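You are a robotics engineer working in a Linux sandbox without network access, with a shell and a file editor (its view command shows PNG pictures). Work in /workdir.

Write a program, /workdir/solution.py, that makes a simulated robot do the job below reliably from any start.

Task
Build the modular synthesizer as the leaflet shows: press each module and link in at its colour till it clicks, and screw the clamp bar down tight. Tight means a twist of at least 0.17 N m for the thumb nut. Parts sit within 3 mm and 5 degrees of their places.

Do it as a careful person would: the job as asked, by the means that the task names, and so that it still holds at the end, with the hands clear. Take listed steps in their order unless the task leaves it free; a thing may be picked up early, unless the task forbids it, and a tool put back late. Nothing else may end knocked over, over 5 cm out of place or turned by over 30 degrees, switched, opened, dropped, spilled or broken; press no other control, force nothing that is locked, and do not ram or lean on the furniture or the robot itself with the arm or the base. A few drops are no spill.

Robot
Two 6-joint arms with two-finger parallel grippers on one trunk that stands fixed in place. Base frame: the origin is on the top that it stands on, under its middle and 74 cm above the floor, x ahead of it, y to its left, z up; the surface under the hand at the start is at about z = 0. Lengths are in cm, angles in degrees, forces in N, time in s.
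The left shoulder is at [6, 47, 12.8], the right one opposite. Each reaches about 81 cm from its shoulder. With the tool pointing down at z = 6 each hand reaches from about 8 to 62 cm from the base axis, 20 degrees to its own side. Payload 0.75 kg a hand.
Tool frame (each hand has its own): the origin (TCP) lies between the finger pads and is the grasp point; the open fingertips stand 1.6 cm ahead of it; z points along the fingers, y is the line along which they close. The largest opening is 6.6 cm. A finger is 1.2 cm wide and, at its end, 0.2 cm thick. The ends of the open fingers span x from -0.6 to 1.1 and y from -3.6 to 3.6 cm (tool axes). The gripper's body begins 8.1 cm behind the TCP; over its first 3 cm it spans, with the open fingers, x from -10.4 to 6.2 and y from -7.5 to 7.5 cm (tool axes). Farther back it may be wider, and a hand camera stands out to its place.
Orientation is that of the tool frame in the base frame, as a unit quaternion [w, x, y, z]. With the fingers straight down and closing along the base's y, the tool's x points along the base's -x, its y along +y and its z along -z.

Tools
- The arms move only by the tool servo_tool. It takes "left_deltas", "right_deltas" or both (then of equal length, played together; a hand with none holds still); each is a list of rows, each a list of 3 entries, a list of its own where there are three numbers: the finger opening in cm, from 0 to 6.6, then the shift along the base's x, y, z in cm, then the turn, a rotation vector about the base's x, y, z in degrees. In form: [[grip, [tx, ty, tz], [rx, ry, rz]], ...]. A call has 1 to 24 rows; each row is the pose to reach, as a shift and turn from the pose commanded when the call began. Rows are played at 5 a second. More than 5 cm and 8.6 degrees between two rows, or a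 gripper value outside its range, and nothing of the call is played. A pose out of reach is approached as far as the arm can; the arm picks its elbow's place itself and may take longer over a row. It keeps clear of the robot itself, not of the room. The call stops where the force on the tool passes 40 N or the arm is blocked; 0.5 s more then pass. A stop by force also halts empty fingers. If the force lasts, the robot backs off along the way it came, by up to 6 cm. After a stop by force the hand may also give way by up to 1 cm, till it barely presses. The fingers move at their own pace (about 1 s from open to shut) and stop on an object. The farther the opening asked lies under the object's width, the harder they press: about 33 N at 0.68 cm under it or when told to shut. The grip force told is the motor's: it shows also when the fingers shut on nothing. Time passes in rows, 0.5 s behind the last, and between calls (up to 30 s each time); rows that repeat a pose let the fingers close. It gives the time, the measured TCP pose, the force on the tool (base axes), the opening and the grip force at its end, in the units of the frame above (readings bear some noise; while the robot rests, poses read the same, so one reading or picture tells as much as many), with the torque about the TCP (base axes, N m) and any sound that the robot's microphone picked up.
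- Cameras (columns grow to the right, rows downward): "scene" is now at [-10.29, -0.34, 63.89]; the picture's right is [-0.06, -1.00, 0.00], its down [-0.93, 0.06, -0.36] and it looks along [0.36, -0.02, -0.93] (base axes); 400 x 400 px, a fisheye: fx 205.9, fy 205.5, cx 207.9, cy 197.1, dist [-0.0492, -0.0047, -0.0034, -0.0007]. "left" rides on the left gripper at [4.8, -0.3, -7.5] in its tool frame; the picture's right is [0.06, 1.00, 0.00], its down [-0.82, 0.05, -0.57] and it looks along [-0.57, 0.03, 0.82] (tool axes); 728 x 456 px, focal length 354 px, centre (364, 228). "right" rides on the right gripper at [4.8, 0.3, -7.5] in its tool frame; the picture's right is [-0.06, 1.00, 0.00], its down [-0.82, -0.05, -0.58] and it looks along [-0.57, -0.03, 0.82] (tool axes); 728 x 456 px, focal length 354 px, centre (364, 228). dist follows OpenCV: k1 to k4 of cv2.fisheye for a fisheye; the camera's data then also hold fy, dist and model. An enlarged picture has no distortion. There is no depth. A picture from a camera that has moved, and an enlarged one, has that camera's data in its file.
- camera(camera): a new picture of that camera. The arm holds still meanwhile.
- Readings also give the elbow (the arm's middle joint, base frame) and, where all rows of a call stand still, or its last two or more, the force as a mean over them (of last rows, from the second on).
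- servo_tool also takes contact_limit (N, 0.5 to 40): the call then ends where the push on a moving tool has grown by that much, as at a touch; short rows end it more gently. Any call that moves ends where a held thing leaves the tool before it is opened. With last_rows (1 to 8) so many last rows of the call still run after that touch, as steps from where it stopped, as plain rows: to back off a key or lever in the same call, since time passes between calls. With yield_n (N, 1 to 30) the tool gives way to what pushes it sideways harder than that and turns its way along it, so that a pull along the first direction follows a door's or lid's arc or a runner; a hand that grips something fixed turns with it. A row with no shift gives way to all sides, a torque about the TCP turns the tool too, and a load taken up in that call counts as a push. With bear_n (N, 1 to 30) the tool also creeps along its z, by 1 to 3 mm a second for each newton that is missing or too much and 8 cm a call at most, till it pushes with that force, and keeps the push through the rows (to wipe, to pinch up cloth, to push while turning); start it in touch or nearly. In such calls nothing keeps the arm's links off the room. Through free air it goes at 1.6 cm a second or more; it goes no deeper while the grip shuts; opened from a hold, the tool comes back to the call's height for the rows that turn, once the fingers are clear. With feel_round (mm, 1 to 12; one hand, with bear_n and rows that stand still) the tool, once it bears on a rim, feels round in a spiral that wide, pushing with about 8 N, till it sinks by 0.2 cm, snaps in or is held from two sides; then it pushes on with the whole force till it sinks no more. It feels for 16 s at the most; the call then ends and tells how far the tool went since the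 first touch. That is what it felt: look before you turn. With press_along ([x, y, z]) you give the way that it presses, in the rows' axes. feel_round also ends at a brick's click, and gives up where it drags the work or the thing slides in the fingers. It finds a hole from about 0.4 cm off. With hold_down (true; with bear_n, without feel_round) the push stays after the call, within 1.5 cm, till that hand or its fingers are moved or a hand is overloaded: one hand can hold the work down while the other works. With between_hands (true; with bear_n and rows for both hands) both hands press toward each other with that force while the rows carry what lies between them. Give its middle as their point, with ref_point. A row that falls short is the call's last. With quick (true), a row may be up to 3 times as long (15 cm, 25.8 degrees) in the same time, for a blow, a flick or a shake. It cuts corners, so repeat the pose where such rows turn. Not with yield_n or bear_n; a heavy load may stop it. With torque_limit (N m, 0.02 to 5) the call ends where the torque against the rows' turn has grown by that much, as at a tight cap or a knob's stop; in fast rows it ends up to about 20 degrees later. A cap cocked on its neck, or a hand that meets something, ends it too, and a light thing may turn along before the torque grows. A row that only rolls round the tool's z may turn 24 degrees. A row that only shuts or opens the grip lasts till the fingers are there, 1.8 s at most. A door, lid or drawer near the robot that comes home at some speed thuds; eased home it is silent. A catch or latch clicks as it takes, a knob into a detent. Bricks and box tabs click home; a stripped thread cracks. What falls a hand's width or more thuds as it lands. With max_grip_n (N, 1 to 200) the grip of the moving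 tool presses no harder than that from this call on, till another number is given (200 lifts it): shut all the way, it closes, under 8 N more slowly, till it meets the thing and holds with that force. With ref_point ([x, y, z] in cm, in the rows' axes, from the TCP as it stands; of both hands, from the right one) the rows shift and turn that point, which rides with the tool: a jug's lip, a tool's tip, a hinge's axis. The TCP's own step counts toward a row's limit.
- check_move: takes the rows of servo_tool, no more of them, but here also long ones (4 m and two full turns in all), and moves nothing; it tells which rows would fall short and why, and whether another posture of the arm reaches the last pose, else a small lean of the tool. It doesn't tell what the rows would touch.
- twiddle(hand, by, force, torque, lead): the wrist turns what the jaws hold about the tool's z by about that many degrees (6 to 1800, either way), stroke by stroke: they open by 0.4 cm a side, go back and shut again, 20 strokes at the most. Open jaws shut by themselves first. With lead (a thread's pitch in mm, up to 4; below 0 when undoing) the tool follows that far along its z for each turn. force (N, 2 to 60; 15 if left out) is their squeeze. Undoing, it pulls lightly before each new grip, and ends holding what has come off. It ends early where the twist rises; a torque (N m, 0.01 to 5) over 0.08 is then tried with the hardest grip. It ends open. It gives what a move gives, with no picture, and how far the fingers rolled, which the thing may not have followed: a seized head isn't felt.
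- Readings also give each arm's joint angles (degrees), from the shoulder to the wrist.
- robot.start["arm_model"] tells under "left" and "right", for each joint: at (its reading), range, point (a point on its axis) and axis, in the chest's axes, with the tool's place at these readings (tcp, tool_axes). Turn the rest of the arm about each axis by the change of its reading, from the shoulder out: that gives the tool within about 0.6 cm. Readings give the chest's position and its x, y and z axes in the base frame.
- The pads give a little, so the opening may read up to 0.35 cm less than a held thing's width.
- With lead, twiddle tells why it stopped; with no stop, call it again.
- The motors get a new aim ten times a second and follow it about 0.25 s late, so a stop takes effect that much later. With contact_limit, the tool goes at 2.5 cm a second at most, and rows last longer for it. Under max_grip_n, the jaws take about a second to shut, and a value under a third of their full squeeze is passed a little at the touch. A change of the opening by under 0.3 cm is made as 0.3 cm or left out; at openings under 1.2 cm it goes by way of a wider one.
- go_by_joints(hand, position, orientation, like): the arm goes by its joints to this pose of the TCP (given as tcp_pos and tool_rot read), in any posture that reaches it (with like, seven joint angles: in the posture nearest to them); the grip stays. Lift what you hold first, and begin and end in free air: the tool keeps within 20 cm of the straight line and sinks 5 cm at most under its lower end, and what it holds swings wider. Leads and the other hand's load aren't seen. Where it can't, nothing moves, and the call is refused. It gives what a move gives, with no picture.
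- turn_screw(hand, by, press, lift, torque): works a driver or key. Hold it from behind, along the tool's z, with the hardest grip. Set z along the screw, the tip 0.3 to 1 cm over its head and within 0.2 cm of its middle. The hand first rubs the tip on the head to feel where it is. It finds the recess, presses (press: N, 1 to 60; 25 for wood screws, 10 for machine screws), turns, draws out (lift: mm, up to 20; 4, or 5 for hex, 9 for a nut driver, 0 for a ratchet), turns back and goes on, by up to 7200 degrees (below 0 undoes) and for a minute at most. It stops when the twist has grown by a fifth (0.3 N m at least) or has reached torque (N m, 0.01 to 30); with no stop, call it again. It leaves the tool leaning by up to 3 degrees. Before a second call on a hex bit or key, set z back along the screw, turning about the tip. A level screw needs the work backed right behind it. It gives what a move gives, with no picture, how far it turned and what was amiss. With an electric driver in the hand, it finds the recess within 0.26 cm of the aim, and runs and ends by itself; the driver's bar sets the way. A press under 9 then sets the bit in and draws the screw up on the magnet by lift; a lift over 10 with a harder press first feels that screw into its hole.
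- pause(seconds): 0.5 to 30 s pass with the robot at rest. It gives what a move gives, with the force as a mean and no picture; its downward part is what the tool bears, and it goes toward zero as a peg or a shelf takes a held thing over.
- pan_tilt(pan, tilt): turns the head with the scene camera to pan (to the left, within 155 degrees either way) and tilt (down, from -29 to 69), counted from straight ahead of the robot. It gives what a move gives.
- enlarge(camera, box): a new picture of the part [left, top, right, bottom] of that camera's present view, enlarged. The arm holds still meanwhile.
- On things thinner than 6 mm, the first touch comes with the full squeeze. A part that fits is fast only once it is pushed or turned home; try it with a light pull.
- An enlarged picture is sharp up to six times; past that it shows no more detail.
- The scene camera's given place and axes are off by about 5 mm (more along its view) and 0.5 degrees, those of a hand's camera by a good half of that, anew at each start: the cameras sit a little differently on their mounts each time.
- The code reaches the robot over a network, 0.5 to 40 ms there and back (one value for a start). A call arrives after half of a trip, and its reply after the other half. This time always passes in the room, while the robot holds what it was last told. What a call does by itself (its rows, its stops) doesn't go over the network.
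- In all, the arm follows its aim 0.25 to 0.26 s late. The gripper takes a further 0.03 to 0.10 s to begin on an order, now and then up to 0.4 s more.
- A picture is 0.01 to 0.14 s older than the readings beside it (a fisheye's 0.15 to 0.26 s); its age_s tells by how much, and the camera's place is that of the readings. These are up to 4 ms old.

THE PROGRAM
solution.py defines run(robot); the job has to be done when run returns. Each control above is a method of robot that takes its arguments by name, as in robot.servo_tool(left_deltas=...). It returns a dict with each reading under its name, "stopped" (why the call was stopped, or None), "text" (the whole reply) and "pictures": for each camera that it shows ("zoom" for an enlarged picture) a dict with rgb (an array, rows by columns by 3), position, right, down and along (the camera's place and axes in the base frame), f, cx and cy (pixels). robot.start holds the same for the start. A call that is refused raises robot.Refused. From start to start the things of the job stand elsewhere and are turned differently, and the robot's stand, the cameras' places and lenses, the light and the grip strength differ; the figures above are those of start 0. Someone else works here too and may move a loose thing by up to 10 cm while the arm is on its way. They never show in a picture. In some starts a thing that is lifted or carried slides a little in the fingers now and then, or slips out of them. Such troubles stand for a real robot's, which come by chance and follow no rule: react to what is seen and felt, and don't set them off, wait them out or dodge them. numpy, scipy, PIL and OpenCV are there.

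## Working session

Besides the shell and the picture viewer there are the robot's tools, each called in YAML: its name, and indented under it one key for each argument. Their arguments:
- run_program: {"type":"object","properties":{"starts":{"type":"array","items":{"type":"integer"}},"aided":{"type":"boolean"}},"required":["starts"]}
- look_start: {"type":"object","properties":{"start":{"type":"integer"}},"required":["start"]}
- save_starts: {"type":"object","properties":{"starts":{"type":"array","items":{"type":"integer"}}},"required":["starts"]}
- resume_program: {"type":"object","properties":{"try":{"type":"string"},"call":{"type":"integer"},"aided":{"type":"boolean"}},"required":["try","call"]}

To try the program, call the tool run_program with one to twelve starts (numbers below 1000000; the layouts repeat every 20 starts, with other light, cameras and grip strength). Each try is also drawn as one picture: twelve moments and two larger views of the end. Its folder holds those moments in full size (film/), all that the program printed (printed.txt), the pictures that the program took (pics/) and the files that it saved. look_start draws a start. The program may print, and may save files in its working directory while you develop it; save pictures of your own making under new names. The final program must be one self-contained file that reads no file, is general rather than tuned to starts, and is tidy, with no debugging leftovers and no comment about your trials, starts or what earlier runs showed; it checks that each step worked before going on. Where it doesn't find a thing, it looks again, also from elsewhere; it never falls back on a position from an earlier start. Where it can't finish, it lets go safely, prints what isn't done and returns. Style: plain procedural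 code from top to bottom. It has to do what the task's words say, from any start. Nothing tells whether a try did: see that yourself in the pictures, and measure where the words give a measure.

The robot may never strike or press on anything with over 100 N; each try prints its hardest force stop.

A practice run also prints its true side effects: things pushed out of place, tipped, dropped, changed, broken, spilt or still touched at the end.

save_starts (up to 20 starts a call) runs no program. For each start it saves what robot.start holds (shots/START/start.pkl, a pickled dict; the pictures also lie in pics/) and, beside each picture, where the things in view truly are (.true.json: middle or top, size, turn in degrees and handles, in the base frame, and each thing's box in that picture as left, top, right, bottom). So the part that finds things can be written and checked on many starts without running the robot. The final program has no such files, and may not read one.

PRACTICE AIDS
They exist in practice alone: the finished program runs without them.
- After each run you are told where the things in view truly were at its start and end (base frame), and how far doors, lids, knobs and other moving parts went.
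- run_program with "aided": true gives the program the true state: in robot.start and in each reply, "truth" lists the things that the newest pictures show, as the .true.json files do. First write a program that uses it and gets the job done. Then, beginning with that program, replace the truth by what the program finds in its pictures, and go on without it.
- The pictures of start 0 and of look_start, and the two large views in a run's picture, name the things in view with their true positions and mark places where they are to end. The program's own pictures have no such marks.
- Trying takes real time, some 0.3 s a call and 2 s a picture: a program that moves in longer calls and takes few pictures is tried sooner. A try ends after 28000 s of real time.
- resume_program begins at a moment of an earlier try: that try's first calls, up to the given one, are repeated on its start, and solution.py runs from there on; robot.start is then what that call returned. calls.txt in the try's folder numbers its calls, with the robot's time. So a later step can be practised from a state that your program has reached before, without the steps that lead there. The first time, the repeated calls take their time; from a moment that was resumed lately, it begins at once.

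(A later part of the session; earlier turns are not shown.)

View /workdir/view/a.png

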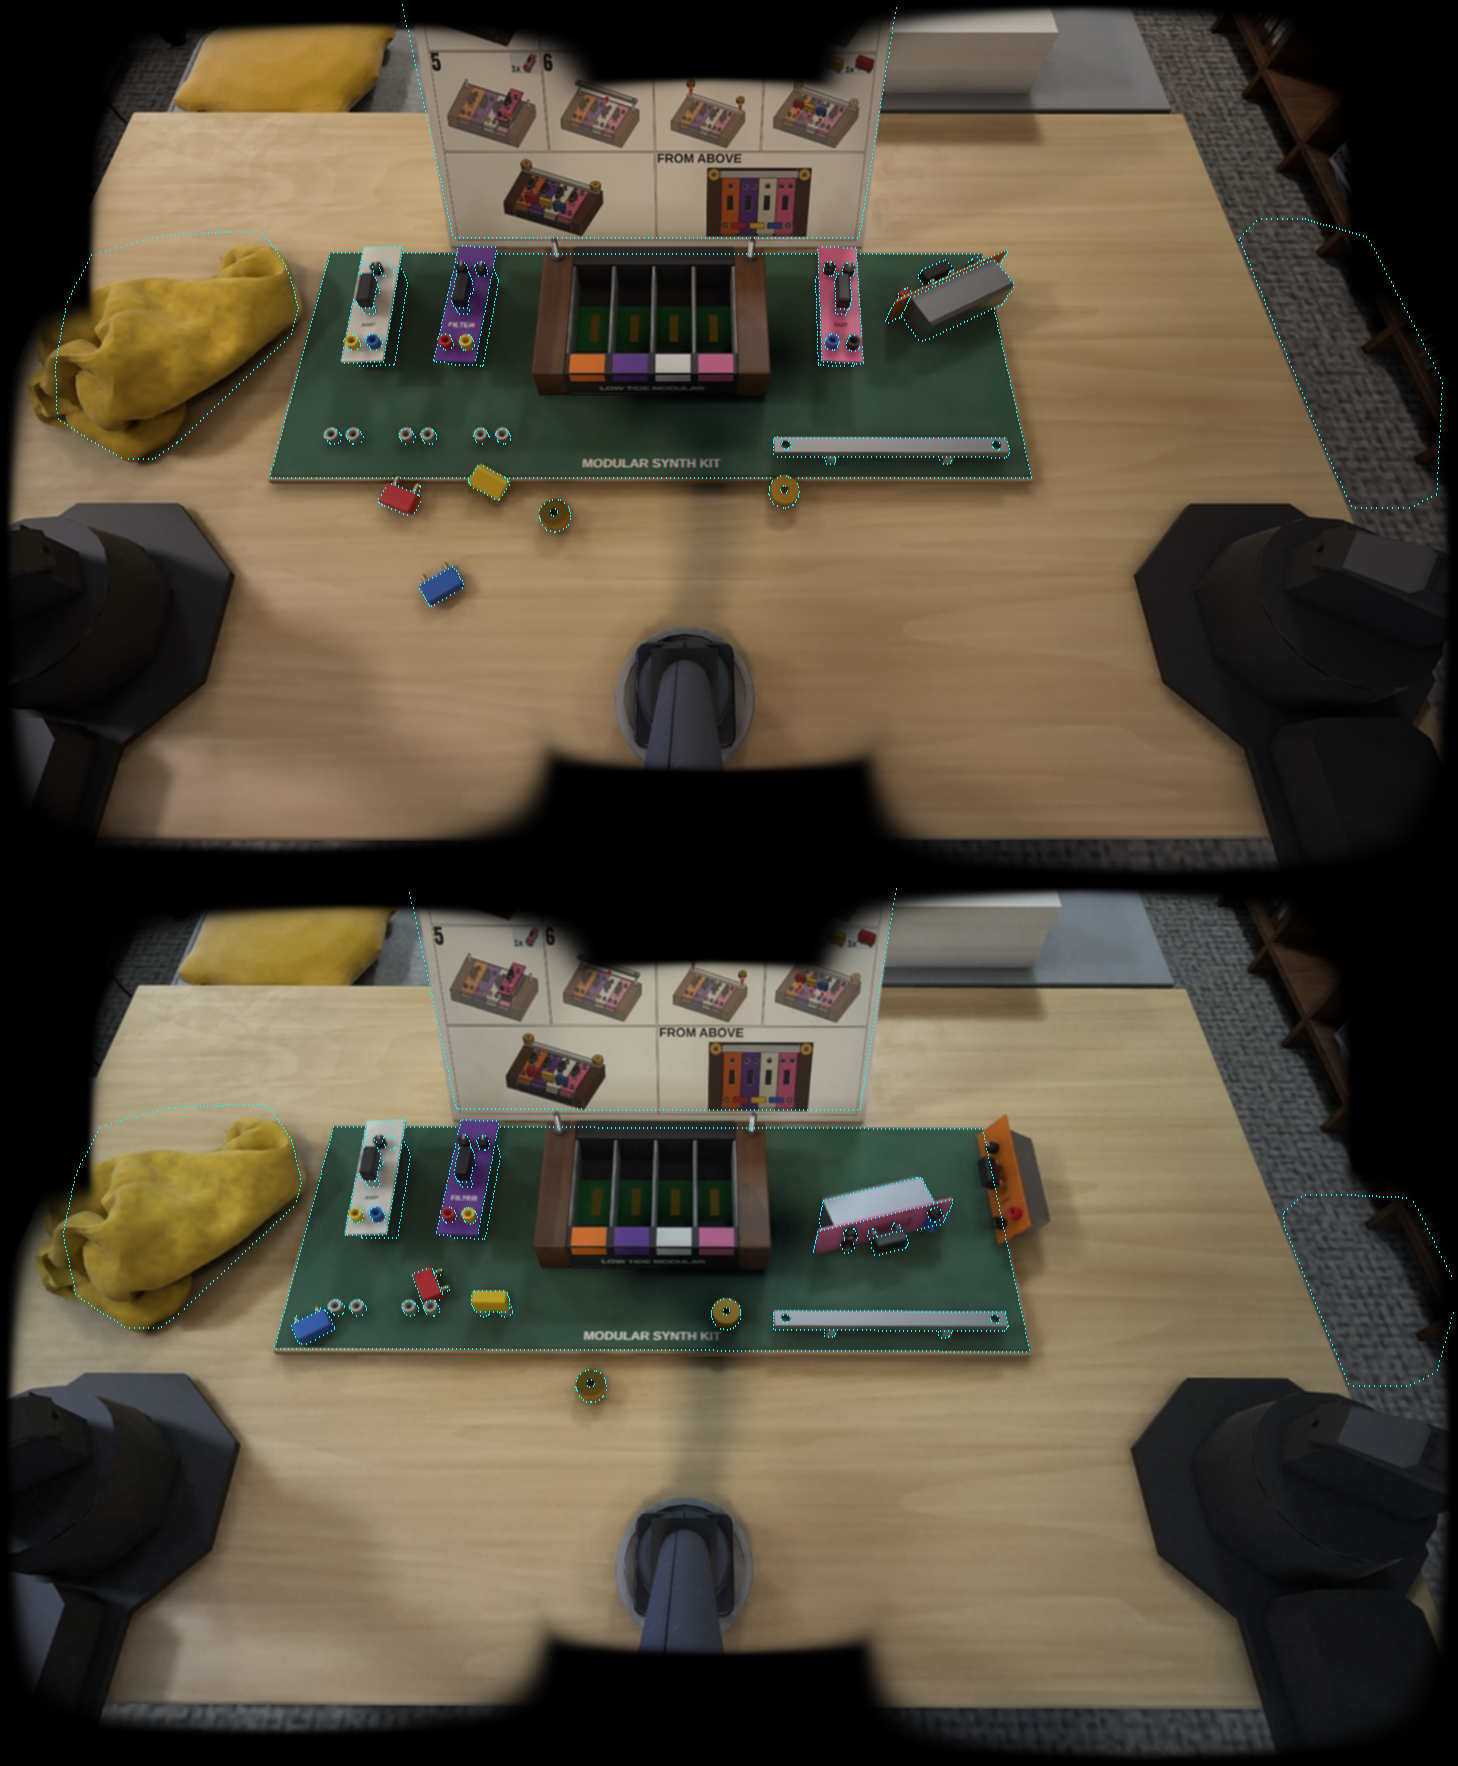

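```bash
cd /workdir; ls -la dev tools runs; wc -l dev/*.py
```

```text
dev:
total 72
drwxr-xr-x 2 agent agent  4096 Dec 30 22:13 .
drwxr-xr-x 9 agent agent  4096 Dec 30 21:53 ..
-rw-r--r-- 1 agent agent  4989 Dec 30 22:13 a2_parts.py
-rw-r--r-- 1 agent agent  4672 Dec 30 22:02 a_geom.py
-rw-r--r-- 1 agent agent 11005 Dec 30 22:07 b_see.py
-rw-r--r-- 1 agent agent  2187 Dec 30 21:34 base0.py
-rw-r--r-- 1 agent agent  1561 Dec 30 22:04 c_kin.py
-rw-r--r-- 1 agent agent  7907 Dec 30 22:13 d_find.py
-rw-r--r-- 1 agent agent  3291 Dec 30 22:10 dims.py
-rw-r--r-- 1 agent agent  1120 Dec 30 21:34 e1.py
-rw-r--r-- 1 agent agent  1219 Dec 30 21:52 e2.py
-rw-r--r-- 1 agent agent  1525 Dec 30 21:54 e3.py
-rw-r--r-- 1 agent agent  3885 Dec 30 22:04 e4.py

runs:
total 60
drwxr-xr-x 15 agent agent 4096 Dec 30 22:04 .
drwxr-xr-x  9 agent agent 4096 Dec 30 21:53 ..
drwxr-xr-x  3 agent agent 4096 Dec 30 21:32 002_start1
drwxr-xr-x  4 agent agent 4096 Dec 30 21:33 003_start1
drwxr-xr-x  4 agent agent 4096 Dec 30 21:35 004_start1
drwxr-xr-x  4 agent agent 4096 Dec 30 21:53 005_start1
drwxr-xr-x  4 agent agent 4096 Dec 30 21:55 006_start1
drwxr-xr-x  4 agent agent 4096 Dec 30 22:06 007_start0
drwxr-xr-x  4 agent agent 4096 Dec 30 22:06 007_start11
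drwxr-xr-x  4 agent agent 4096 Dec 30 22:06 007_start12
drwxr-xr-x  4 agent agent 4096 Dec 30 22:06 007_start14
drwxr-xr-x  4 agent agent 4096 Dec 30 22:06 007_start16
drwxr-xr-x  4 agent agent 4096 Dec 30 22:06 007_start19
drwxr-xr-x  4 agent agent 4096 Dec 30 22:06 007_start2
drwxr-xr-x  4 agent agent 4096 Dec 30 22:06 007_start6

tools:
total 20
drwxr-xr-x 2 agent agent 4096 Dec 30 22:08 .
drwxr-xr-x 9 agent agent 4096 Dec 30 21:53 ..
-rw-r--r-- 1 agent agent 1240 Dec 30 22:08 dimfit.py
-rw-r--r-- 1 agent agent  570 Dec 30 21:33 mont.py
-rw-r--r-- 1 agent agent 1989 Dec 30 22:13 vis.py
   96 dev/a2_parts.py
  127 dev/a_geom.py
  186 dev/b_see.py
   43 dev/base0.py
   33 dev/c_kin.py
  143 dev/d_find.py
   41 dev/dims.py
   24 dev/e1.py
   31 dev/e2.py
   37 dev/e3.py
   71 dev/e4.py
  832 total
```

```bash
cd /workdir; cat dev/a_geom.py dev/a2_parts.py dev/c_kin.py
```

```text
import itertools
from types import SimpleNamespace

import cv2
import numpy as np
from scipy.spatial import ConvexHull
from scipy.spatial.transform import Rotation

# ---------------------------------------------------------------- poses (4 x 4, cm and degrees)

UP = np.array([0.0, 0.0, 1.0])


def turn(x=0.0, y=0.0, z=0.0):
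    """Pose that turns by this rotation vector."""
    pose = np.eye(4)
    pose[:3, :3] = cv2.Rodrigues(np.radians([x, y, z]))[0]
    return pose


def shift(x=0.0, y=0.0, z=0.0):
    pose = np.eye(4)
    pose[:3, 3] = x, y, z
    return pose


def inverse(pose):
    back = np.eye(4)
    back[:3, :3] = pose[:3, :3].T
    back[:3, 3] = -pose[:3, :3].T @ pose[:3, 3]
    return back


def apply(pose, points):
    return np.asarray(points, float) @ pose[:3, :3].T + pose[:3, 3]


def gap(start, goal):
    """Shift and rotation vector, in base axes, that lead from one pose to another."""
    spin = Rotation.from_matrix(goal[:3, :3] @ start[:3, :3].T).as_rotvec(degrees=True)
    return np.concatenate([goal[:3, 3] - start[:3, 3], spin])


def moved(pose, step):
    """The pose after a step as gap() gives it."""
    new = turn(*step[3:]) @ pose
    new[:3, 3] = pose[:3, 3] + step[:3]
    return new


def size(vector):
    return float(np.linalg.norm(vector))


def unit(vectors):
    return vectors / np.maximum(np.linalg.norm(vectors, axis=-1, keepdims=True), 1e-9)


def heading(vector):
    return float(np.degrees(np.arctan2(vector[1], vector[0])))


def angle(a, b):
    return float(np.degrees(np.arccos(np.clip(unit(a) @ unit(b), -1, 1))))


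# ---------------------------------------------------------------- shapes made of convex solids

def block(x, y, z, bevel=0.0):
    """Corners of a box given by its three ranges."""
    corners = np.array(list(itertools.product(x, y, z)), float)
    if not bevel:
        return corners
    inward = np.sign(corners.mean(0) - corners) * bevel
    return np.concatenate([corners + inward * keep for keep in 1 - np.eye(3)])


def lathe(x, y, *rings, sides=20):
    """Corners of an upright round solid given by (radius, height) rings."""
    around = np.arange(sides) * 2 * np.pi / sides
    return np.concatenate([np.stack([x + r * np.cos(around), y + r * np.sin(around), np.full(sides, z)], 1)
                           for r, z in rings])


def both(half, middle=0.0):
    return middle - half, middle + half


def shape(solids):
    """Faces and edges of a list of (colour, corners)."""
    faces, ends, normals, owner, first = [], [], [], [], 0
    for index, (_, corners) in enumerate(solids):
        hull = ConvexHull(corners)
        faces.append(np.unique(hull.equations.round(6), axis=0))
        for a, k in itertools.product(range(len(hull.simplices)), range(3)):
            b = hull.neighbors[a, k]
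            if a < b and hull.equations[a, :3] @ hull.equations[b, :3] < 0.99999:
                ends.append(first + np.delete(hull.simplices[a], k))
                normals.append(hull.equations[[a, b], :3])
                owner.append(index)
        first += len(corners)
    corners = np.concatenate([c for _, c in solids])
    middles = np.array([c.mean(0) for _, c in solids])
    radii = np.array([np.linalg.norm(c - c.mean(0), axis=1).max() for _, c in solids])
    return SimpleNamespace(colours=[colour for colour, _ in solids], faces=faces, corners=corners, middles=middles,
                           radii=radii, ends=np.array(ends), normals=np.array(normals), owner=np.array(owner))


def cast(things, origin, rays):
    """For each unit ray: the distance to the nearest solid, its thing's index and its own."""
    depth = np.full(len(rays), np.inf)
    hit_thing, hit_solid = np.full(len(rays), -1), np.full(len(rays), -1)
    for index, thing in enumerate(things):
        start, ways = apply(inverse(thing.pose), origin), rays @ thing.pose[:3, :3]
        to_middle = thing.shape.middles - start
        near = (to_middle ** 2).sum(1) - (ways @ to_middle.T) ** 2 < thing.shape.radii ** 2
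        for solid in np.flatnonzero(near.any(0)):
            chosen, faces = np.flatnonzero(near[:, solid]), thing.shape.faces[solid]
            slope = ways[chosen] @ faces[:, :3].T
            reach = -(faces[:, :3] @ start + faces[:, 3]) / np.where(np.abs(slope) < 1e-9, 1e-9, slope)
            enter = np.where(slope <= -1e-9, reach, -np.inf).max(1)
            leave = np.where(slope > -1e-9, reach, np.inf).min(1)
            better = (enter < leave) & (enter > 0) & (enter < depth[chosen])
            chosen = chosen[better]
            depth[chosen], hit_thing[chosen], hit_solid[chosen] = enter[better], index, solid
    return depth, hit_thing, hit_solid

# ---------------------------------------------------------------- the kit

# The leaflet's order, which is also that of the bays, with the colours of each module's two jacks.
MODULES = {"orange": (None, "red"), "purple": ("red", "yellow"), "white": ("yellow", "blue"), "pink": ("blue", "black")}
LINKS = ("blue", "yellow", "red")
BOARD_TOP, CASE_TOP, PANEL, BODY, JACK_TOP, JACK_ROW, PITCH = 1.1, 4.2, 0.25, 3.45, 1.05, -4.7, 3.8
STUD_X, STUD_Y, STUD_TOP, BAR_HEIGHT, PIN = 9.0, 5.75, 2.6, 0.9, 0.8


def module_solids(colour):
    """Origin: the middle of the panel's underside; the jacks lie toward -y."""
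    solids = [(colour, block(both(1.8), both(6.4), (0, PANEL))),
              ("steel", np.concatenate([block(both(1.62), both(4.8), (0.4 - BODY, 0)),
                                        block(both(1.22), both(4.58), (-BODY,))])),
              ("black", block(both(0.6), both(1.5), (1.2, 2.55), 0.1))]
    for side, jack in zip((-1, 1), MODULES[colour]):
        solids += [("black", lathe(0.9 * side, 3.4, (0.53, PANEL), (0.53, 1.06))),
                   ("any", block(both(0.47), both(0.2, 1.18 * side), (PANEL, 1.2)))]
        if jack:
            solids.append((jack, lathe(0.95 * side, JACK_ROW, (0.59, PANEL), (0.59, JACK_TOP))))
    return solids


def case_solids():
    """Origin: the middle of its top; the colour labels lie toward -y."""
    solids = [("black", block(both(7.5), (-7, -4.9), (-3.9, 0))), ("black", block(both(7.5), (4.9, 7), (-3.9, 0))),
              ("black", block(both(7.5), both(4.9), (-3.9, -3.52))), ("green", block(both(7.5), both(2.5), (-3.52, -3.5)))]
    for side in (-1, 1):
        solids += [("wood", block((7.5 * side, 10.3 * side), both(7), (-3.9, 0), 0.09)),
                   ("steel", lathe(STUD_X * side, STUD_Y, (0.29, 0), (0.29, 2.2), (0.12, STUD_TOP), sides=12)),
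                   ("steel", lathe(STUD_X * side, STUD_Y, (0.56, 0), (0.56, PANEL)))]
    for bay, colour in enumerate(MODULES):
        x = (bay - 1.5) * PITCH
        solids += [(colour, block(both(1.55, x), (-6.93, -5.02), (0, 0.01))),
                   (colour, block(both(1.55, x), (-7.01, -7), (-1.3, -0.28))),
                   ("brass", block(both(0.43, x), both(1.52), (-3.5, -3.49)))]
    return solids + [("hidden", block(both(0.15, k * PITCH), both(4.9), (-3.5, -0.05))) for k in range(-2, 3)]


def link_solids(colour):
    """Origin: between the roots of the pins, which point down."""
    pins = [("brass", lathe(x, 0, (0.08, -PIN), (0.2, 0.2 - PIN), (0.2, 0), sides=8)) for x in both(0.95)]
    return [(colour, block(both(1.5), both(0.61), (0, 1.82), 0.15))] + pins


def nut_solids():
    """Origin: the middle of its underside."""
    return [("brass", lathe(0, 0, (1.26, 0.5), (1.26, 1.5), (1.2, 1.55))), ("brass", lathe(0, 0, (0.74, 0), (0.74, 0.5))),
            ("hole", lathe(0, 0, (0.32, 1.55), (0.32, 1.56)))]


def bar_solids():
    """Origin: the middle of its underside."""
    holes = [("hole", lathe(x, 0, (0.4, BAR_HEIGHT), (0.4, BAR_HEIGHT + 0.01))) for x in both(STUD_X)]
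    return [("steel", block(both(10), both(0.7), (0, BAR_HEIGHT)))] + holes


def board_solids():
    """Origin: the middle of its underside. It bears three pairs of sockets and two rests for the bar."""
    sockets = [("white", lathe(x + side, -8.5, (0.59, BOARD_TOP), (0.59, 1.9))) for x in (-27, -20.5, -14) for side in both(0.95)]
    rests = [("white", block(both(0.4, x), both(0.95, -10), (BOARD_TOP, 1.9))) for x in (15.5, 25.5)]
    return [("green", block(both(32.76), both(12.26), (BOARD_TOP - 0.01, BOARD_TOP))),
            ("table", block(both(33), both(12.5), (0, BOARD_TOP - 0.01)))] + sockets + rests


def leaflet_solids():
    """A tent of card; origin: the middle of its footprint."""
    return [("white", np.concatenate([block(both(21), both(9.65), (0,)), block(both(21), both(0.1), (26.5,))]))]


def finger_solids(width, margin):
    """The two fingers at this opening, in the tool frame."""
    sections = ((1.6 + margin, (-0.35, 0.85), (0, 0.25)), (-4.6, (-2.9, 3.1), (0.35, 2.6)), (-6.6, (-2.9, 3.1), (0.4, 2.7)))
    grow = np.array([-margin, margin])
    corners = np.concatenate([block(x + grow, y + grow + width / 2, (z,)) for z, x, y in sections])
    return [("hidden", corners * [1, side, 1]) for side in (-1, 1)]


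# How a part may lie on a level surface: poses with the part's middle over the origin.
RESTS = {
    "case": [shift(z=CASE_TOP)],
    "module": [shift(z=BODY)] + [shift(0.45 * side, 0, 1.8) @ turn(y=93.5 * side) for side in (-1, 1)],
    "link": [shift(0, 0.5, 0.61) @ turn(x=90), shift(z=PIN)],
    "nut": [np.eye(4)],
    "bar": [np.eye(4), shift(z=0.8)],
}
MIDDLES = {"case": (0, 0, -2), "module": (0, 0, -0.45), "link": (0, 0, 0.5), "nut": (0, 0, 0.8), "bar": (0, 0, 0.45)}


def new_thing(name, kind, solids):
    return SimpleNamespace(name=name, kind=kind, shape=shape(solids), pose=None, seat=None, match=0.0, sighted=0)


def middle(thing):
    return apply(thing.pose, MIDDLES[thing.kind])

# ---------------------------------------------------------------- the arms' kinematics

DOWN = turn(y=180)
ELBOW, FOREARM, WRIST = (5.955, 0.0, 30.0), 30.0, 19.98
LOW = np.array([-170.0, -100.0, 8.0, -168.0, 12.0, -168.0])
HIGH = np.array([170.0, 66.0, 172.0, 168.0, 122.0, 168.0])


def links(arm, joints):
    """Poses of the six joints, each turning about its z or y, and last of the tool."""
    steps = (shift(*arm.shoulder) @ turn(z=joints[0]), turn(y=joints[1]), shift(*ELBOW) @ turn(y=joints[2]),
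             shift(z=FOREARM) @ turn(z=joints[3]), turn(y=joints[4]), turn(z=joints[5]), shift(z=WRIST))
    return list(itertools.accumulate(steps, np.matmul))


def forward(arm, joints):
    return links(arm, joints)[-1]


def solve(arm, pose):
    """Joint angles for a tool pose, with the elbow up; None if it is too far away."""
    x, y, z = pose[:3, 3] - WRIST * pose[:3, 2] - arm.shoulder
    upper, bend = size(ELBOW), np.arctan2(ELBOW[0], ELBOW[2])
    cosine = (x * x + y * y + z * z - upper ** 2 - FOREARM ** 2) / (2 * upper * FOREARM)
    if abs(cosine) > 1:
        return None
    fold = np.arccos(cosine)
    lift = np.arctan2(np.hypot(x, y), z) - np.arctan2(FOREARM * np.sin(fold), upper + FOREARM * cosine)
    first = np.degrees([np.arctan2(y, x), lift - bend, fold + bend])
    rest = (turn(z=first[0]) @ turn(y=first[1] + first[2]))[:3, :3].T @ pose[:3, :3]
    last = np.arctan2(rest[1, 2], rest[0, 2]), np.arccos(np.clip(rest[2, 2], -1, 1)), np.arctan2(rest[2, 1], -rest[2, 0])
    return np.concatenate([first, np.degrees(last)])
```

```bash
cd /workdir; cat dev/b_see.py dev/d_find.py
```

```text
# ---------------------------------------------------------------- pictures

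# colour: hue, its tolerance, least and most saturation, least and most brightness
COLOURS = {
    "green": (138, 22, 0.12, 0.5, 18, 150), "table": (35, 9, 0.18, 0.52, 70, 300),
    "wood": (20, 12, 0.22, 0.75, 18, 170), "black": (0, 180, -1, 0.16, -50, 75),
    "white": (0, 180, -1, 0.15, 105, 300), "steel": (0, 180, -1, 0.15, 75, 300),
    "orange": (25, 7, 0.62, 2, 60, 300), "purple": (272, 16, 0.25, 2, 30, 300),
    "pink": (333, 12, 0.25, 0.7, 60, 300), "red": (357, 10, 0.55, 2, 50, 300),
    "yellow": (46, 7, 0.58, 2, 100, 300), "blue": (218, 14, 0.38, 2, 40, 300),
    "brass": (40, 10, 0.58, 2, 45, 300), "hole": (0, 180, -1, 2, -50, 70),
}
LAYERS = {name: index for index, name in enumerate([*COLOURS, "any", "hidden"])}
BOARD_TINT = np.array([0.73, 1.0, 0.81])


def within(values, low, high, soft):
    return np.clip((np.minimum(values - low, high - values) + soft) / soft, 0, 1)


def develop(picture, body, mount, tint):
    """A view: the picture with its camera and, for each pixel, how like each colour it is."""
    rgb = cv2.GaussianBlur(picture["rgb"].astype(np.float32), (0, 0), 0.7)
    hue, full, bright = cv2.split(cv2.cvtColor(rgb / tint.astype(np.float32), cv2.COLOR_RGB2HSV))
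    full = full * bright / (bright + 8)
    layers = np.zeros((len(LAYERS),) + hue.shape, np.float32)
    for name, (middle, spread, *limits) in COLOURS.items():
        layers[LAYERS[name]] = (within((hue - middle + 180) % 360 - 180, -spread, spread, 7)
                                * within(full, *limits[:2], 0.08) * within(bright, *limits[2:], 25))
    return SimpleNamespace(rgb=rgb, layers=layers, f=picture["f"], body=body, mount=mount, riders=[],
                           centre=np.array([picture["cx"], picture["cy"]]) - 0.5)


def colour_cast(rgb):
    """A camera's colour cast, told by the green board; None if little of it shows."""
    hue, full, bright = cv2.split(cv2.cvtColor(cv2.blur(rgb, (5, 5)).astype(np.float32), cv2.COLOR_RGB2HSV))
    green = rgb[(np.abs(hue - 140) < 30) & (full > 0.14) & (full < 0.42) & (bright > 55)].astype(float)
    if len(green) < 8000:
        return None
    return np.median(green / green[:, 1:2], axis=0) / BOARD_TINT


def camera_of(view):
    return view.body.pose @ view.mount


def to_pixels(view, points):
    seen = apply(inverse(camera_of(view)), points)
    return seen[..., :2] / np.maximum(seen[..., 2:], 0.1) * view.f + view.centre


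def to_rays(view, pixels):
    flat = (np.atleast_2d(pixels) - view.centre) / view.f
    return unit(np.column_stack([flat, np.ones(len(flat))])) @ camera_of(view)[:3, :3].T


def rim(view, thing, spacing):
    """Evenly spaced points on the outlines of a thing's solids, hidden ones included."""
    form, camera = thing.shape, camera_of(view)
    eye = apply(inverse(thing.pose), camera[:3, 3])
    ends = form.corners[form.ends]
    facing = np.einsum("eij,ej->ei", form.normals, eye - ends[:, 0]) > 0
    edges = np.flatnonzero(facing[:, 0] != facing[:, 1])
    start, way = ends[edges, 0], ends[edges, 1] - ends[edges, 0]
    lengths = np.linalg.norm(way, axis=1) * view.f / np.linalg.norm(start + way / 2 - eye, axis=1)
    marks = np.arange(spacing / 2, lengths.sum(), spacing)
    on = np.searchsorted(lengths.cumsum(), marks)
    part = (lengths.cumsum()[on] - marks) / lengths[on]
    local, solid = start[on] + way[on] * part[:, None], form.owner[edges[on]]
    points = apply(thing.pose, local)
    pixels = to_pixels(view, points)
    along = unit(to_pixels(view, apply(thing.pose, local + 0.01 * unit(way[on]))) - pixels)
    normal = np.column_stack([along[:, 1], -along[:, 0]])
    inward = to_pixels(view, apply(thing.pose, form.middles[solid])) - pixels
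    normal *= -np.sign((inward * normal).sum(1))[:, None]
    keep = ((pixels > 4) & (pixels < np.array(view.rgb.shape[1::-1]) - 5)).all(1)
    keep &= (points - camera[:3, 3]) @ camera[:3, 2] > 1.0
    return [column[keep] for column in (solid, local, points, pixels, normal, edges[on], part)]


def outline(view, things, wanted, spacing=5.0):
    """Points on the visible outlines of the wanted things, with the colours due on either side."""
    things = list(wanted) + [t for t in things if not any(t is w for w in wanted)]
    things += [SimpleNamespace(shape=form, pose=view.body.pose @ place) for form, place in view.riders]
    rims = [rim(view, thing, spacing) for thing in wanted]
    owner = np.repeat(np.arange(len(wanted)), [len(columns[0]) for columns in rims])
    solid, local, points, pixels, normal, edge, part = (np.concatenate(column) for column in zip(*rims))
    sides = np.concatenate([pixels + k * normal for k in (-0.5, -2.0, 1.0, 2.5)])
    _, hit_thing, hit_solid = cast(things, camera_of(view)[:3, 3], to_rays(view, sides))
    table = np.array([LAYERS[name] for thing in things for name in thing.shape.colours] + [LAYERS["any"]])
    first = np.cumsum([0] + [len(thing.shape.colours) for thing in things])
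    colour = table[np.where(hit_thing < 0, -1, first[hit_thing] + hit_solid)].reshape(4, -1)
    keep = (hit_thing[:len(owner)] == owner) & (hit_solid[:len(owner)] == solid) & (colour[0] != colour[2])
    keep &= (colour[0] == colour[1]) & (colour[2] == colour[3]) & (colour != LAYERS["hidden"]).all(0)
    return SimpleNamespace(owner=owner[keep], local=local[keep], points=points[keep], pixels=pixels[keep],
                           normal=normal[keep], inner=colour[0][keep], outer=colour[2][keep], edge=edge[keep], part=part[keep])


def evidence(view, edge, pixels, depth):
    """How well the colours change as due across these places (any leading axes, then one per outline point)."""
    height, width = view.rgb.shape[:2]
    flat, like = view.layers.reshape(-1), []
    for side in (-depth, depth):
        x, y = np.moveaxis(np.rint(pixels + side * edge.normal).astype(np.int32), -1, 0)
        at = np.clip(y, 0, height - 1) * width + np.clip(x, 0, width - 1)
        like.append([flat[at + layer * height * width] for layer in (edge.inner, edge.outer)])
    return (np.maximum(like[0][0] - like[1][0], 0) + np.maximum(like[1][1] - like[0][1], 0)) / 2


def edge_candidates(view, edge, reach):
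    """Along each outline point's normal: where the picture has edges, and how good they are."""
    steps = np.arange(-reach - 2, reach + 3)
    places = edge.pixels + steps[:, None, None] * edge.normal
    along = np.column_stack([edge.normal[:, 1], -edge.normal[:, 0]])
    profile = sum(cv2.remap(view.rgb, (places + k * along).astype(np.float32), None, cv2.INTER_LINEAR,
                            borderMode=cv2.BORDER_REPLICATE) for k in (-1.2, 0, 1.2)) / 3
    slope = np.linalg.norm(profile[2:] - profile[:-2], axis=2)
    before, here, after = slope[:-2], slope[1:-1], slope[2:]
    offset = steps[2:-2, None] + np.clip(0.5 * (after - before) / np.maximum(2 * here - before - after, 1e-6), -0.5, 0.5)
    strength = np.clip((here - 5) / 20, 0, 1) * ((here >= before) & (here > after))
    return offset, strength * (0.04 + evidence(view, edge, places[2:-2], 2.5))


def fit(views, things, wanted, free, reaches=(10, 5, 3)):
    """Move the free bodies, given as (body, spread of its six pose values), till the outlines meet the pictures.

    Each wanted thing is told how many of its outline points were in sight and what share of them matched.
    """
    priors = [body.pose.copy() for body, _ in free]
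    stiff = np.concatenate([1 / np.asarray(spread, float) ** 2 for _, spread in free])
    for reach in reaches:
        edges = [(view, outline(view, things, wanted)) for view in views]
        edges = [(view, edge, *edge_candidates(view, edge, reach)) for view, edge in edges if len(edge.owner)]
        for width in np.geomspace(reach * 0.8, max(reach / 4, 1.0), 4):
            matrix = np.diag(stiff)
            pull = stiff * np.concatenate([gap(body.pose, prior) for (body, _), prior in zip(free, priors)])
            counts = np.zeros((2, len(wanted)))
            for view, edge, offset, quality in edges:
                poses = np.array([thing.pose for thing in wanted])[edge.owner]
                points = np.einsum("nij,nj->ni", poses[:, :3, :3], edge.local) + poses[:, :3, 3]
                miss = offset - ((to_pixels(view, points) - edge.pixels) * edge.normal).sum(1)
                weights = quality / (1 + (miss / width) ** 2) ** 2
                best = weights.argmax(0), np.arange(len(points))
                miss, weight = miss[best], weights[best]
                camera = camera_of(view)
                seen = apply(inverse(camera), points)
                across = np.column_stack([edge.normal, -(edge.normal * seen[:, :2]).sum(1) / seen[:, 2]])
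                across = across * (view.f / seen[:, 2:]) @ camera[:3, :3].T
                rows = []
                for body, _ in free:
                    sign = np.array([thing is body for thing in wanted])[edge.owner] * 1.0 - (view.body is body)
                    lever = np.cross(points - body.pose[:3, 3], across) * np.pi / 180
                    rows.append(np.column_stack([across, lever]) * sign[:, None])
                rows = np.column_stack(rows)
                matrix += rows.T @ (rows * weight[:, None]) / width ** 2
                pull += rows.T @ (weight * miss) / width ** 2
                counts += [np.bincount(edge.owner, w, len(wanted)) for w in (None, weight > 0.1)]
            for (body, _), step in zip(free, np.linalg.solve(matrix, pull).reshape(-1, 6)):
                body.pose = moved(body.pose, step)
    for thing, (count, good) in zip(wanted, counts.T):
        thing.sighted, thing.match = int(count), good / max(count, 1)
    return np.linalg.inv(matrix)


def rate(view, edge, changes, depth=3.0, most=240):
    """The mean evidence for an outline after each of these changes of pose (base frame)."""
    pick = np.unique(np.linspace(0, len(edge.owner) - 1, most).astype(int))
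    edge = SimpleNamespace(**{name: column[pick] for name, column in vars(edge).items()})
    changes = (inverse(camera_of(view)) @ changes).astype(np.float32)
    seen = np.swapaxes(changes[:, :3, :3] @ edge.points.T.astype(np.float32) + changes[:, :3, 3:], 1, 2)
    pixels = seen[..., :2] / np.maximum(seen[..., 2:], 0.1) * view.f + view.centre
    return evidence(view, edge, pixels, depth).mean(1)


def swivel(view, things, wanted, span, step=0.6):
    """Turn the view's body about the camera to where the outlines agree best with the picture."""
    edge, camera = outline(view, things, wanted), camera_of(view)
    if len(edge.owner) < 20:
        return
    nod = np.arange(-span, span + 0.01, step)
    spins = np.array(list(itertools.product(nod, nod, np.arange(-span, span + 0.01, 3 * step))))
    changes = np.tile(np.eye(4), (len(spins), 1, 1))
    changes[:, :3, :3] = Rotation.from_rotvec(spins, degrees=True).as_matrix()
    changes = camera @ changes @ inverse(camera)
    view.body.pose = inverse(changes[rate(view, edge, changes, 4.0).argmax()]) @ view.body.pose

# ---------------------------------------------------------------- finding the parts

GRID = 0.2
PLAN_X, PLAN_Y = np.arange(-4, 56, GRID), np.arange(-62, 62, GRID)
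LEVEL = (2, 2, 0.05, 0.3, 0.3, 8)
LOOSE = (1, 1, 0.5, 10, 10, 8)
SIGNS = {"case": (("wood",), 15), "bar": (("steel",), 8), "nut": (("brass",), 1.2), "link": ((), 0.8), "module": (("steel",), 3)}


def stitch(pictures, f=800.0):
    """Enlargements from one standpoint share their image plane: join them into one picture."""
    spans = np.array([[(np.array(corner) - (p["cx"], p["cy"])) / p["f"] for corner in ((0, 0), p["rgb"].shape[1::-1])]
                      for p in pictures]) * f
    low, extent = spans[:, 0].min(0), tuple(np.ceil(np.ptp(spans.reshape(-1, 2), axis=0)).astype(int))
    total, weight = 0.0, 1e-6
    for picture, span in zip(pictures, spans):
        zoom = f / picture["f"]
        warp = np.column_stack([np.eye(2) * zoom, span[0] - low + (zoom - 1) / 2])
        fade = np.outer(*(np.bartlett(n) ** 4 for n in picture["rgb"].shape[:2]))[..., None]
        layer = cv2.warpAffine(np.dstack([picture["rgb"] * fade, fade]), warp, extent)
        total, weight = total + layer[..., :3], weight + layer[..., 3:]
    return {**pictures[-1], "rgb": (total / weight).astype(np.uint8), "f": f, "cx": -low[0], "cy": -low[1]}


def plan(view, image, height):
    """An image of the view as seen from above, for things at this height."""
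    x, y = np.meshgrid(PLAN_X, PLAN_Y, indexing="ij")
    pixels = to_pixels(view, np.dstack([x, y, np.full(x.shape, height)])).astype(np.float32)
    return cv2.remap(image, pixels, None, cv2.INTER_LINEAR)


def patches(mask, least):
    """The cells (x, y) of each patch of a plan that covers at least this area, largest first."""
    count, labels, stats, _ = cv2.connectedComponentsWithStats(mask.astype(np.uint8))
    order = [k for k in np.argsort(-stats[:, 4]) if k and stats[k, 4] * GRID ** 2 >= least]
    return [np.argwhere(labels == k) * GRID + (PLAN_X[0], PLAN_Y[0]) for k in order]


def silhouette(view, things, grow):
    mask = np.zeros(view.rgb.shape[:2], np.uint8)
    for thing in things:
        pixels = to_pixels(view, apply(thing.pose, thing.shape.corners))
        cv2.fillConvexPoly(mask, cv2.convexHull(pixels.astype(np.int32)), 1)
    return cv2.dilate(mask, np.ones((grow, grow), np.uint8))


def ground(world, x, y):
    """The height of what a thing would lie on here."""
    local = apply(inverse(world.board.pose), (x, y, 0))
    return BOARD_TOP if abs(local[0]) < 33 and abs(local[1]) < 12.5 else 0.0


def standing(world, but=None):
    """Everything whose place is known, except for what a hand holds."""
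    held = [arm.load for arm in world.arms]
    return [t for t in (*world.fixed, *world.parts.values())
            if t.pose is not None and t is not but and not any(t is h for h in held)]


def merit(thing):
    """Worth of a fit: outline points that matched, less a share for those that didn't."""
    return thing.sighted * (thing.match - 0.3)


def hunt(world, view, thing, spot, radius):
    """Try the ways that a part can lie about a spot; it is left at the pose that suits the view best."""
    others, rated = standing(world, thing), []
    scale = view.f / size(camera_of(view)[:3, 3] - (*spot, 2))
    depth = max(3.0, 0.2 * scale)
    steps = np.arange(-radius, radius + 0.01, max(depth / scale, radius / 9))
    period = {"nut": 20, "link": 180 * 2, "bar": 180}.get(thing.kind, 360)
    twists = {"nut": (0,), "link": (-5, 5), "module": (-6.7, 0, 6.7)}.get(thing.kind, (-8, -4, 0, 4, 8))
    changes = np.array([shift(spot[0] + x, spot[1] + y) @ turn(z=twist) @ shift(-spot[0], -spot[1])
                        for x, y, twist in itertools.product(steps, steps, twists)])
    for rest, yaw in itertools.product(RESTS[thing.kind], range(0, period, 20)):
        thing.pose = shift(*spot, ground(world, *spot)) @ turn(z=yaw) @ rest
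        edge = outline(view, world.fixed[:2], [thing], 4.0)
        if len(edge.owner) > 8:
            scores = rate(view, edge, changes, depth, 120)
            rated.append((scores.max(), changes[scores.argmax()] @ thing.pose))
    results = [(-np.inf, thing.pose, 0, 0.0)]
    for _, thing.pose in sorted(rated, key=lambda entry: -entry[0])[:5]:
        fit([view], others, [thing], [(thing, LEVEL if thing.kind in ("case", "bar") else LOOSE)], (8, 5, 3))
        results.append((merit(thing), thing.pose, thing.sighted, thing.match))
    best, thing.pose, thing.sighted, thing.match = max(results, key=lambda entry: entry[0])
    return best


def find_board(world, view):
    """Place the board, which also corrects the head camera's pose, and the leaflet behind it."""
    board, leaflet = world.board, world.leaflet
    mask = cv2.morphologyEx((plan(view, view.layers[LAYERS["green"]], BOARD_TOP) > 0.5).astype(np.uint8),
                            cv2.MORPH_OPEN, np.ones((5, 5), np.uint8))
    found = patches(mask, 300)
    if not found:
        return False
    centre, sides, yaw = cv2.minAreaRect(found[0].astype(np.float32))
    board.pose = shift(*centre) @ turn(z=(yaw + 90 * (sides[0] < sides[1])) % 180 - 180)
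    fit([view], standing(world), [board], [(board, (2, 2, 0.01, 0.01, 0.01, 3)), (view.body, [0.4] * 6)], (14, 8, 4))
    leaflet.pose = board.pose @ shift(y=23.4)
    changes = np.array([shift(*board.pose[:3, :2] @ step) for step in
                        itertools.product(np.arange(-16, 16, 0.3), np.arange(-3, 3, 0.3))])
    leaflet.pose = changes[rate(view, outline(view, world.fixed[:2], [leaflet]), changes).argmax()] @ leaflet.pose
    return board.match > 0.25


def find_clutter(world, view):
    """Large patches on the table that are no part of the kit count as obstacles."""
    known = silhouette(view, [t for t in standing(world) if t is not world.table and t.kind != "clutter"], 9)
    bare = np.maximum(view.layers[LAYERS["table"]], view.layers[LAYERS["white"]])
    odd = plan(view, ((bare < 0.3) & (known == 0)).astype(np.uint8), 0.0)
    odd[(PLAN_X < 16) | (PLAN_X > 46)] = 0
    heaps = [cells for cells in patches(cv2.morphologyEx(odd, cv2.MORPH_OPEN, np.ones((13, 13), np.uint8)), 60)]
    world.fixed = [t for t in world.fixed if t.kind != "clutter"]
    for cells in heaps:
        hull, centre = cv2.convexHull(cells.astype(np.float32))[:, 0], cells.mean(0)
        rings = [np.column_stack([centre + (hull - centre) * part, np.full(len(hull), z)]) for part, z in ((1, 0), (1, 3), (0.5, 9))]
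        world.fixed.append(new_thing("clutter", "clutter", [("any", np.concatenate(rings))]))
        world.fixed[-1].pose = np.eye(4)


def find_part(world, view, part):
    """Search the whole view for a part, among the patches that nothing else explains."""
    part.pose = None
    colours, least = SIGNS[part.kind]
    colours = (*colours, part.name) if part.name in COLOURS else colours
    others = [t for t in standing(world) if t is not world.table and t is not world.board]
    like = np.max([view.layers[LAYERS[name]] for name in colours], axis=0) * (1 - silhouette(view, others, 3))
    height = {"case": 4.5, "module": 4.0, "bar": 2.8}.get(part.kind, 1.7)
    mask = (plan(view, like, height) > 0.5).astype(np.uint8)
    mask[(PLAN_X < 0) | (PLAN_X > 51)] = 0
    clean, join = {"case": (7, 85), "module": (3, 9), "bar": (4, 5)}.get(part.kind, (3, 3))
    mask = cv2.morphologyEx(mask, cv2.MORPH_OPEN, np.ones((clean, clean), np.uint8))
    mask = cv2.morphologyEx(mask, cv2.MORPH_CLOSE, np.ones((join, join), np.uint8))
    span = size(np.ptp(part.shape.corners, axis=0))
    results = [(0.0, None)]
    for cells in patches(mask, least)[:12]:
        centre, sides, _ = cv2.minAreaRect(cells.astype(np.float32))
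        if 0.3 * span < max(sides) < 2 * span:
            results.append((hunt(world, view, part, centre, 0.5 + 0.17 * span), part.pose))
    best, part.pose = max(results, key=lambda entry: entry[0])
    return best > 0
```

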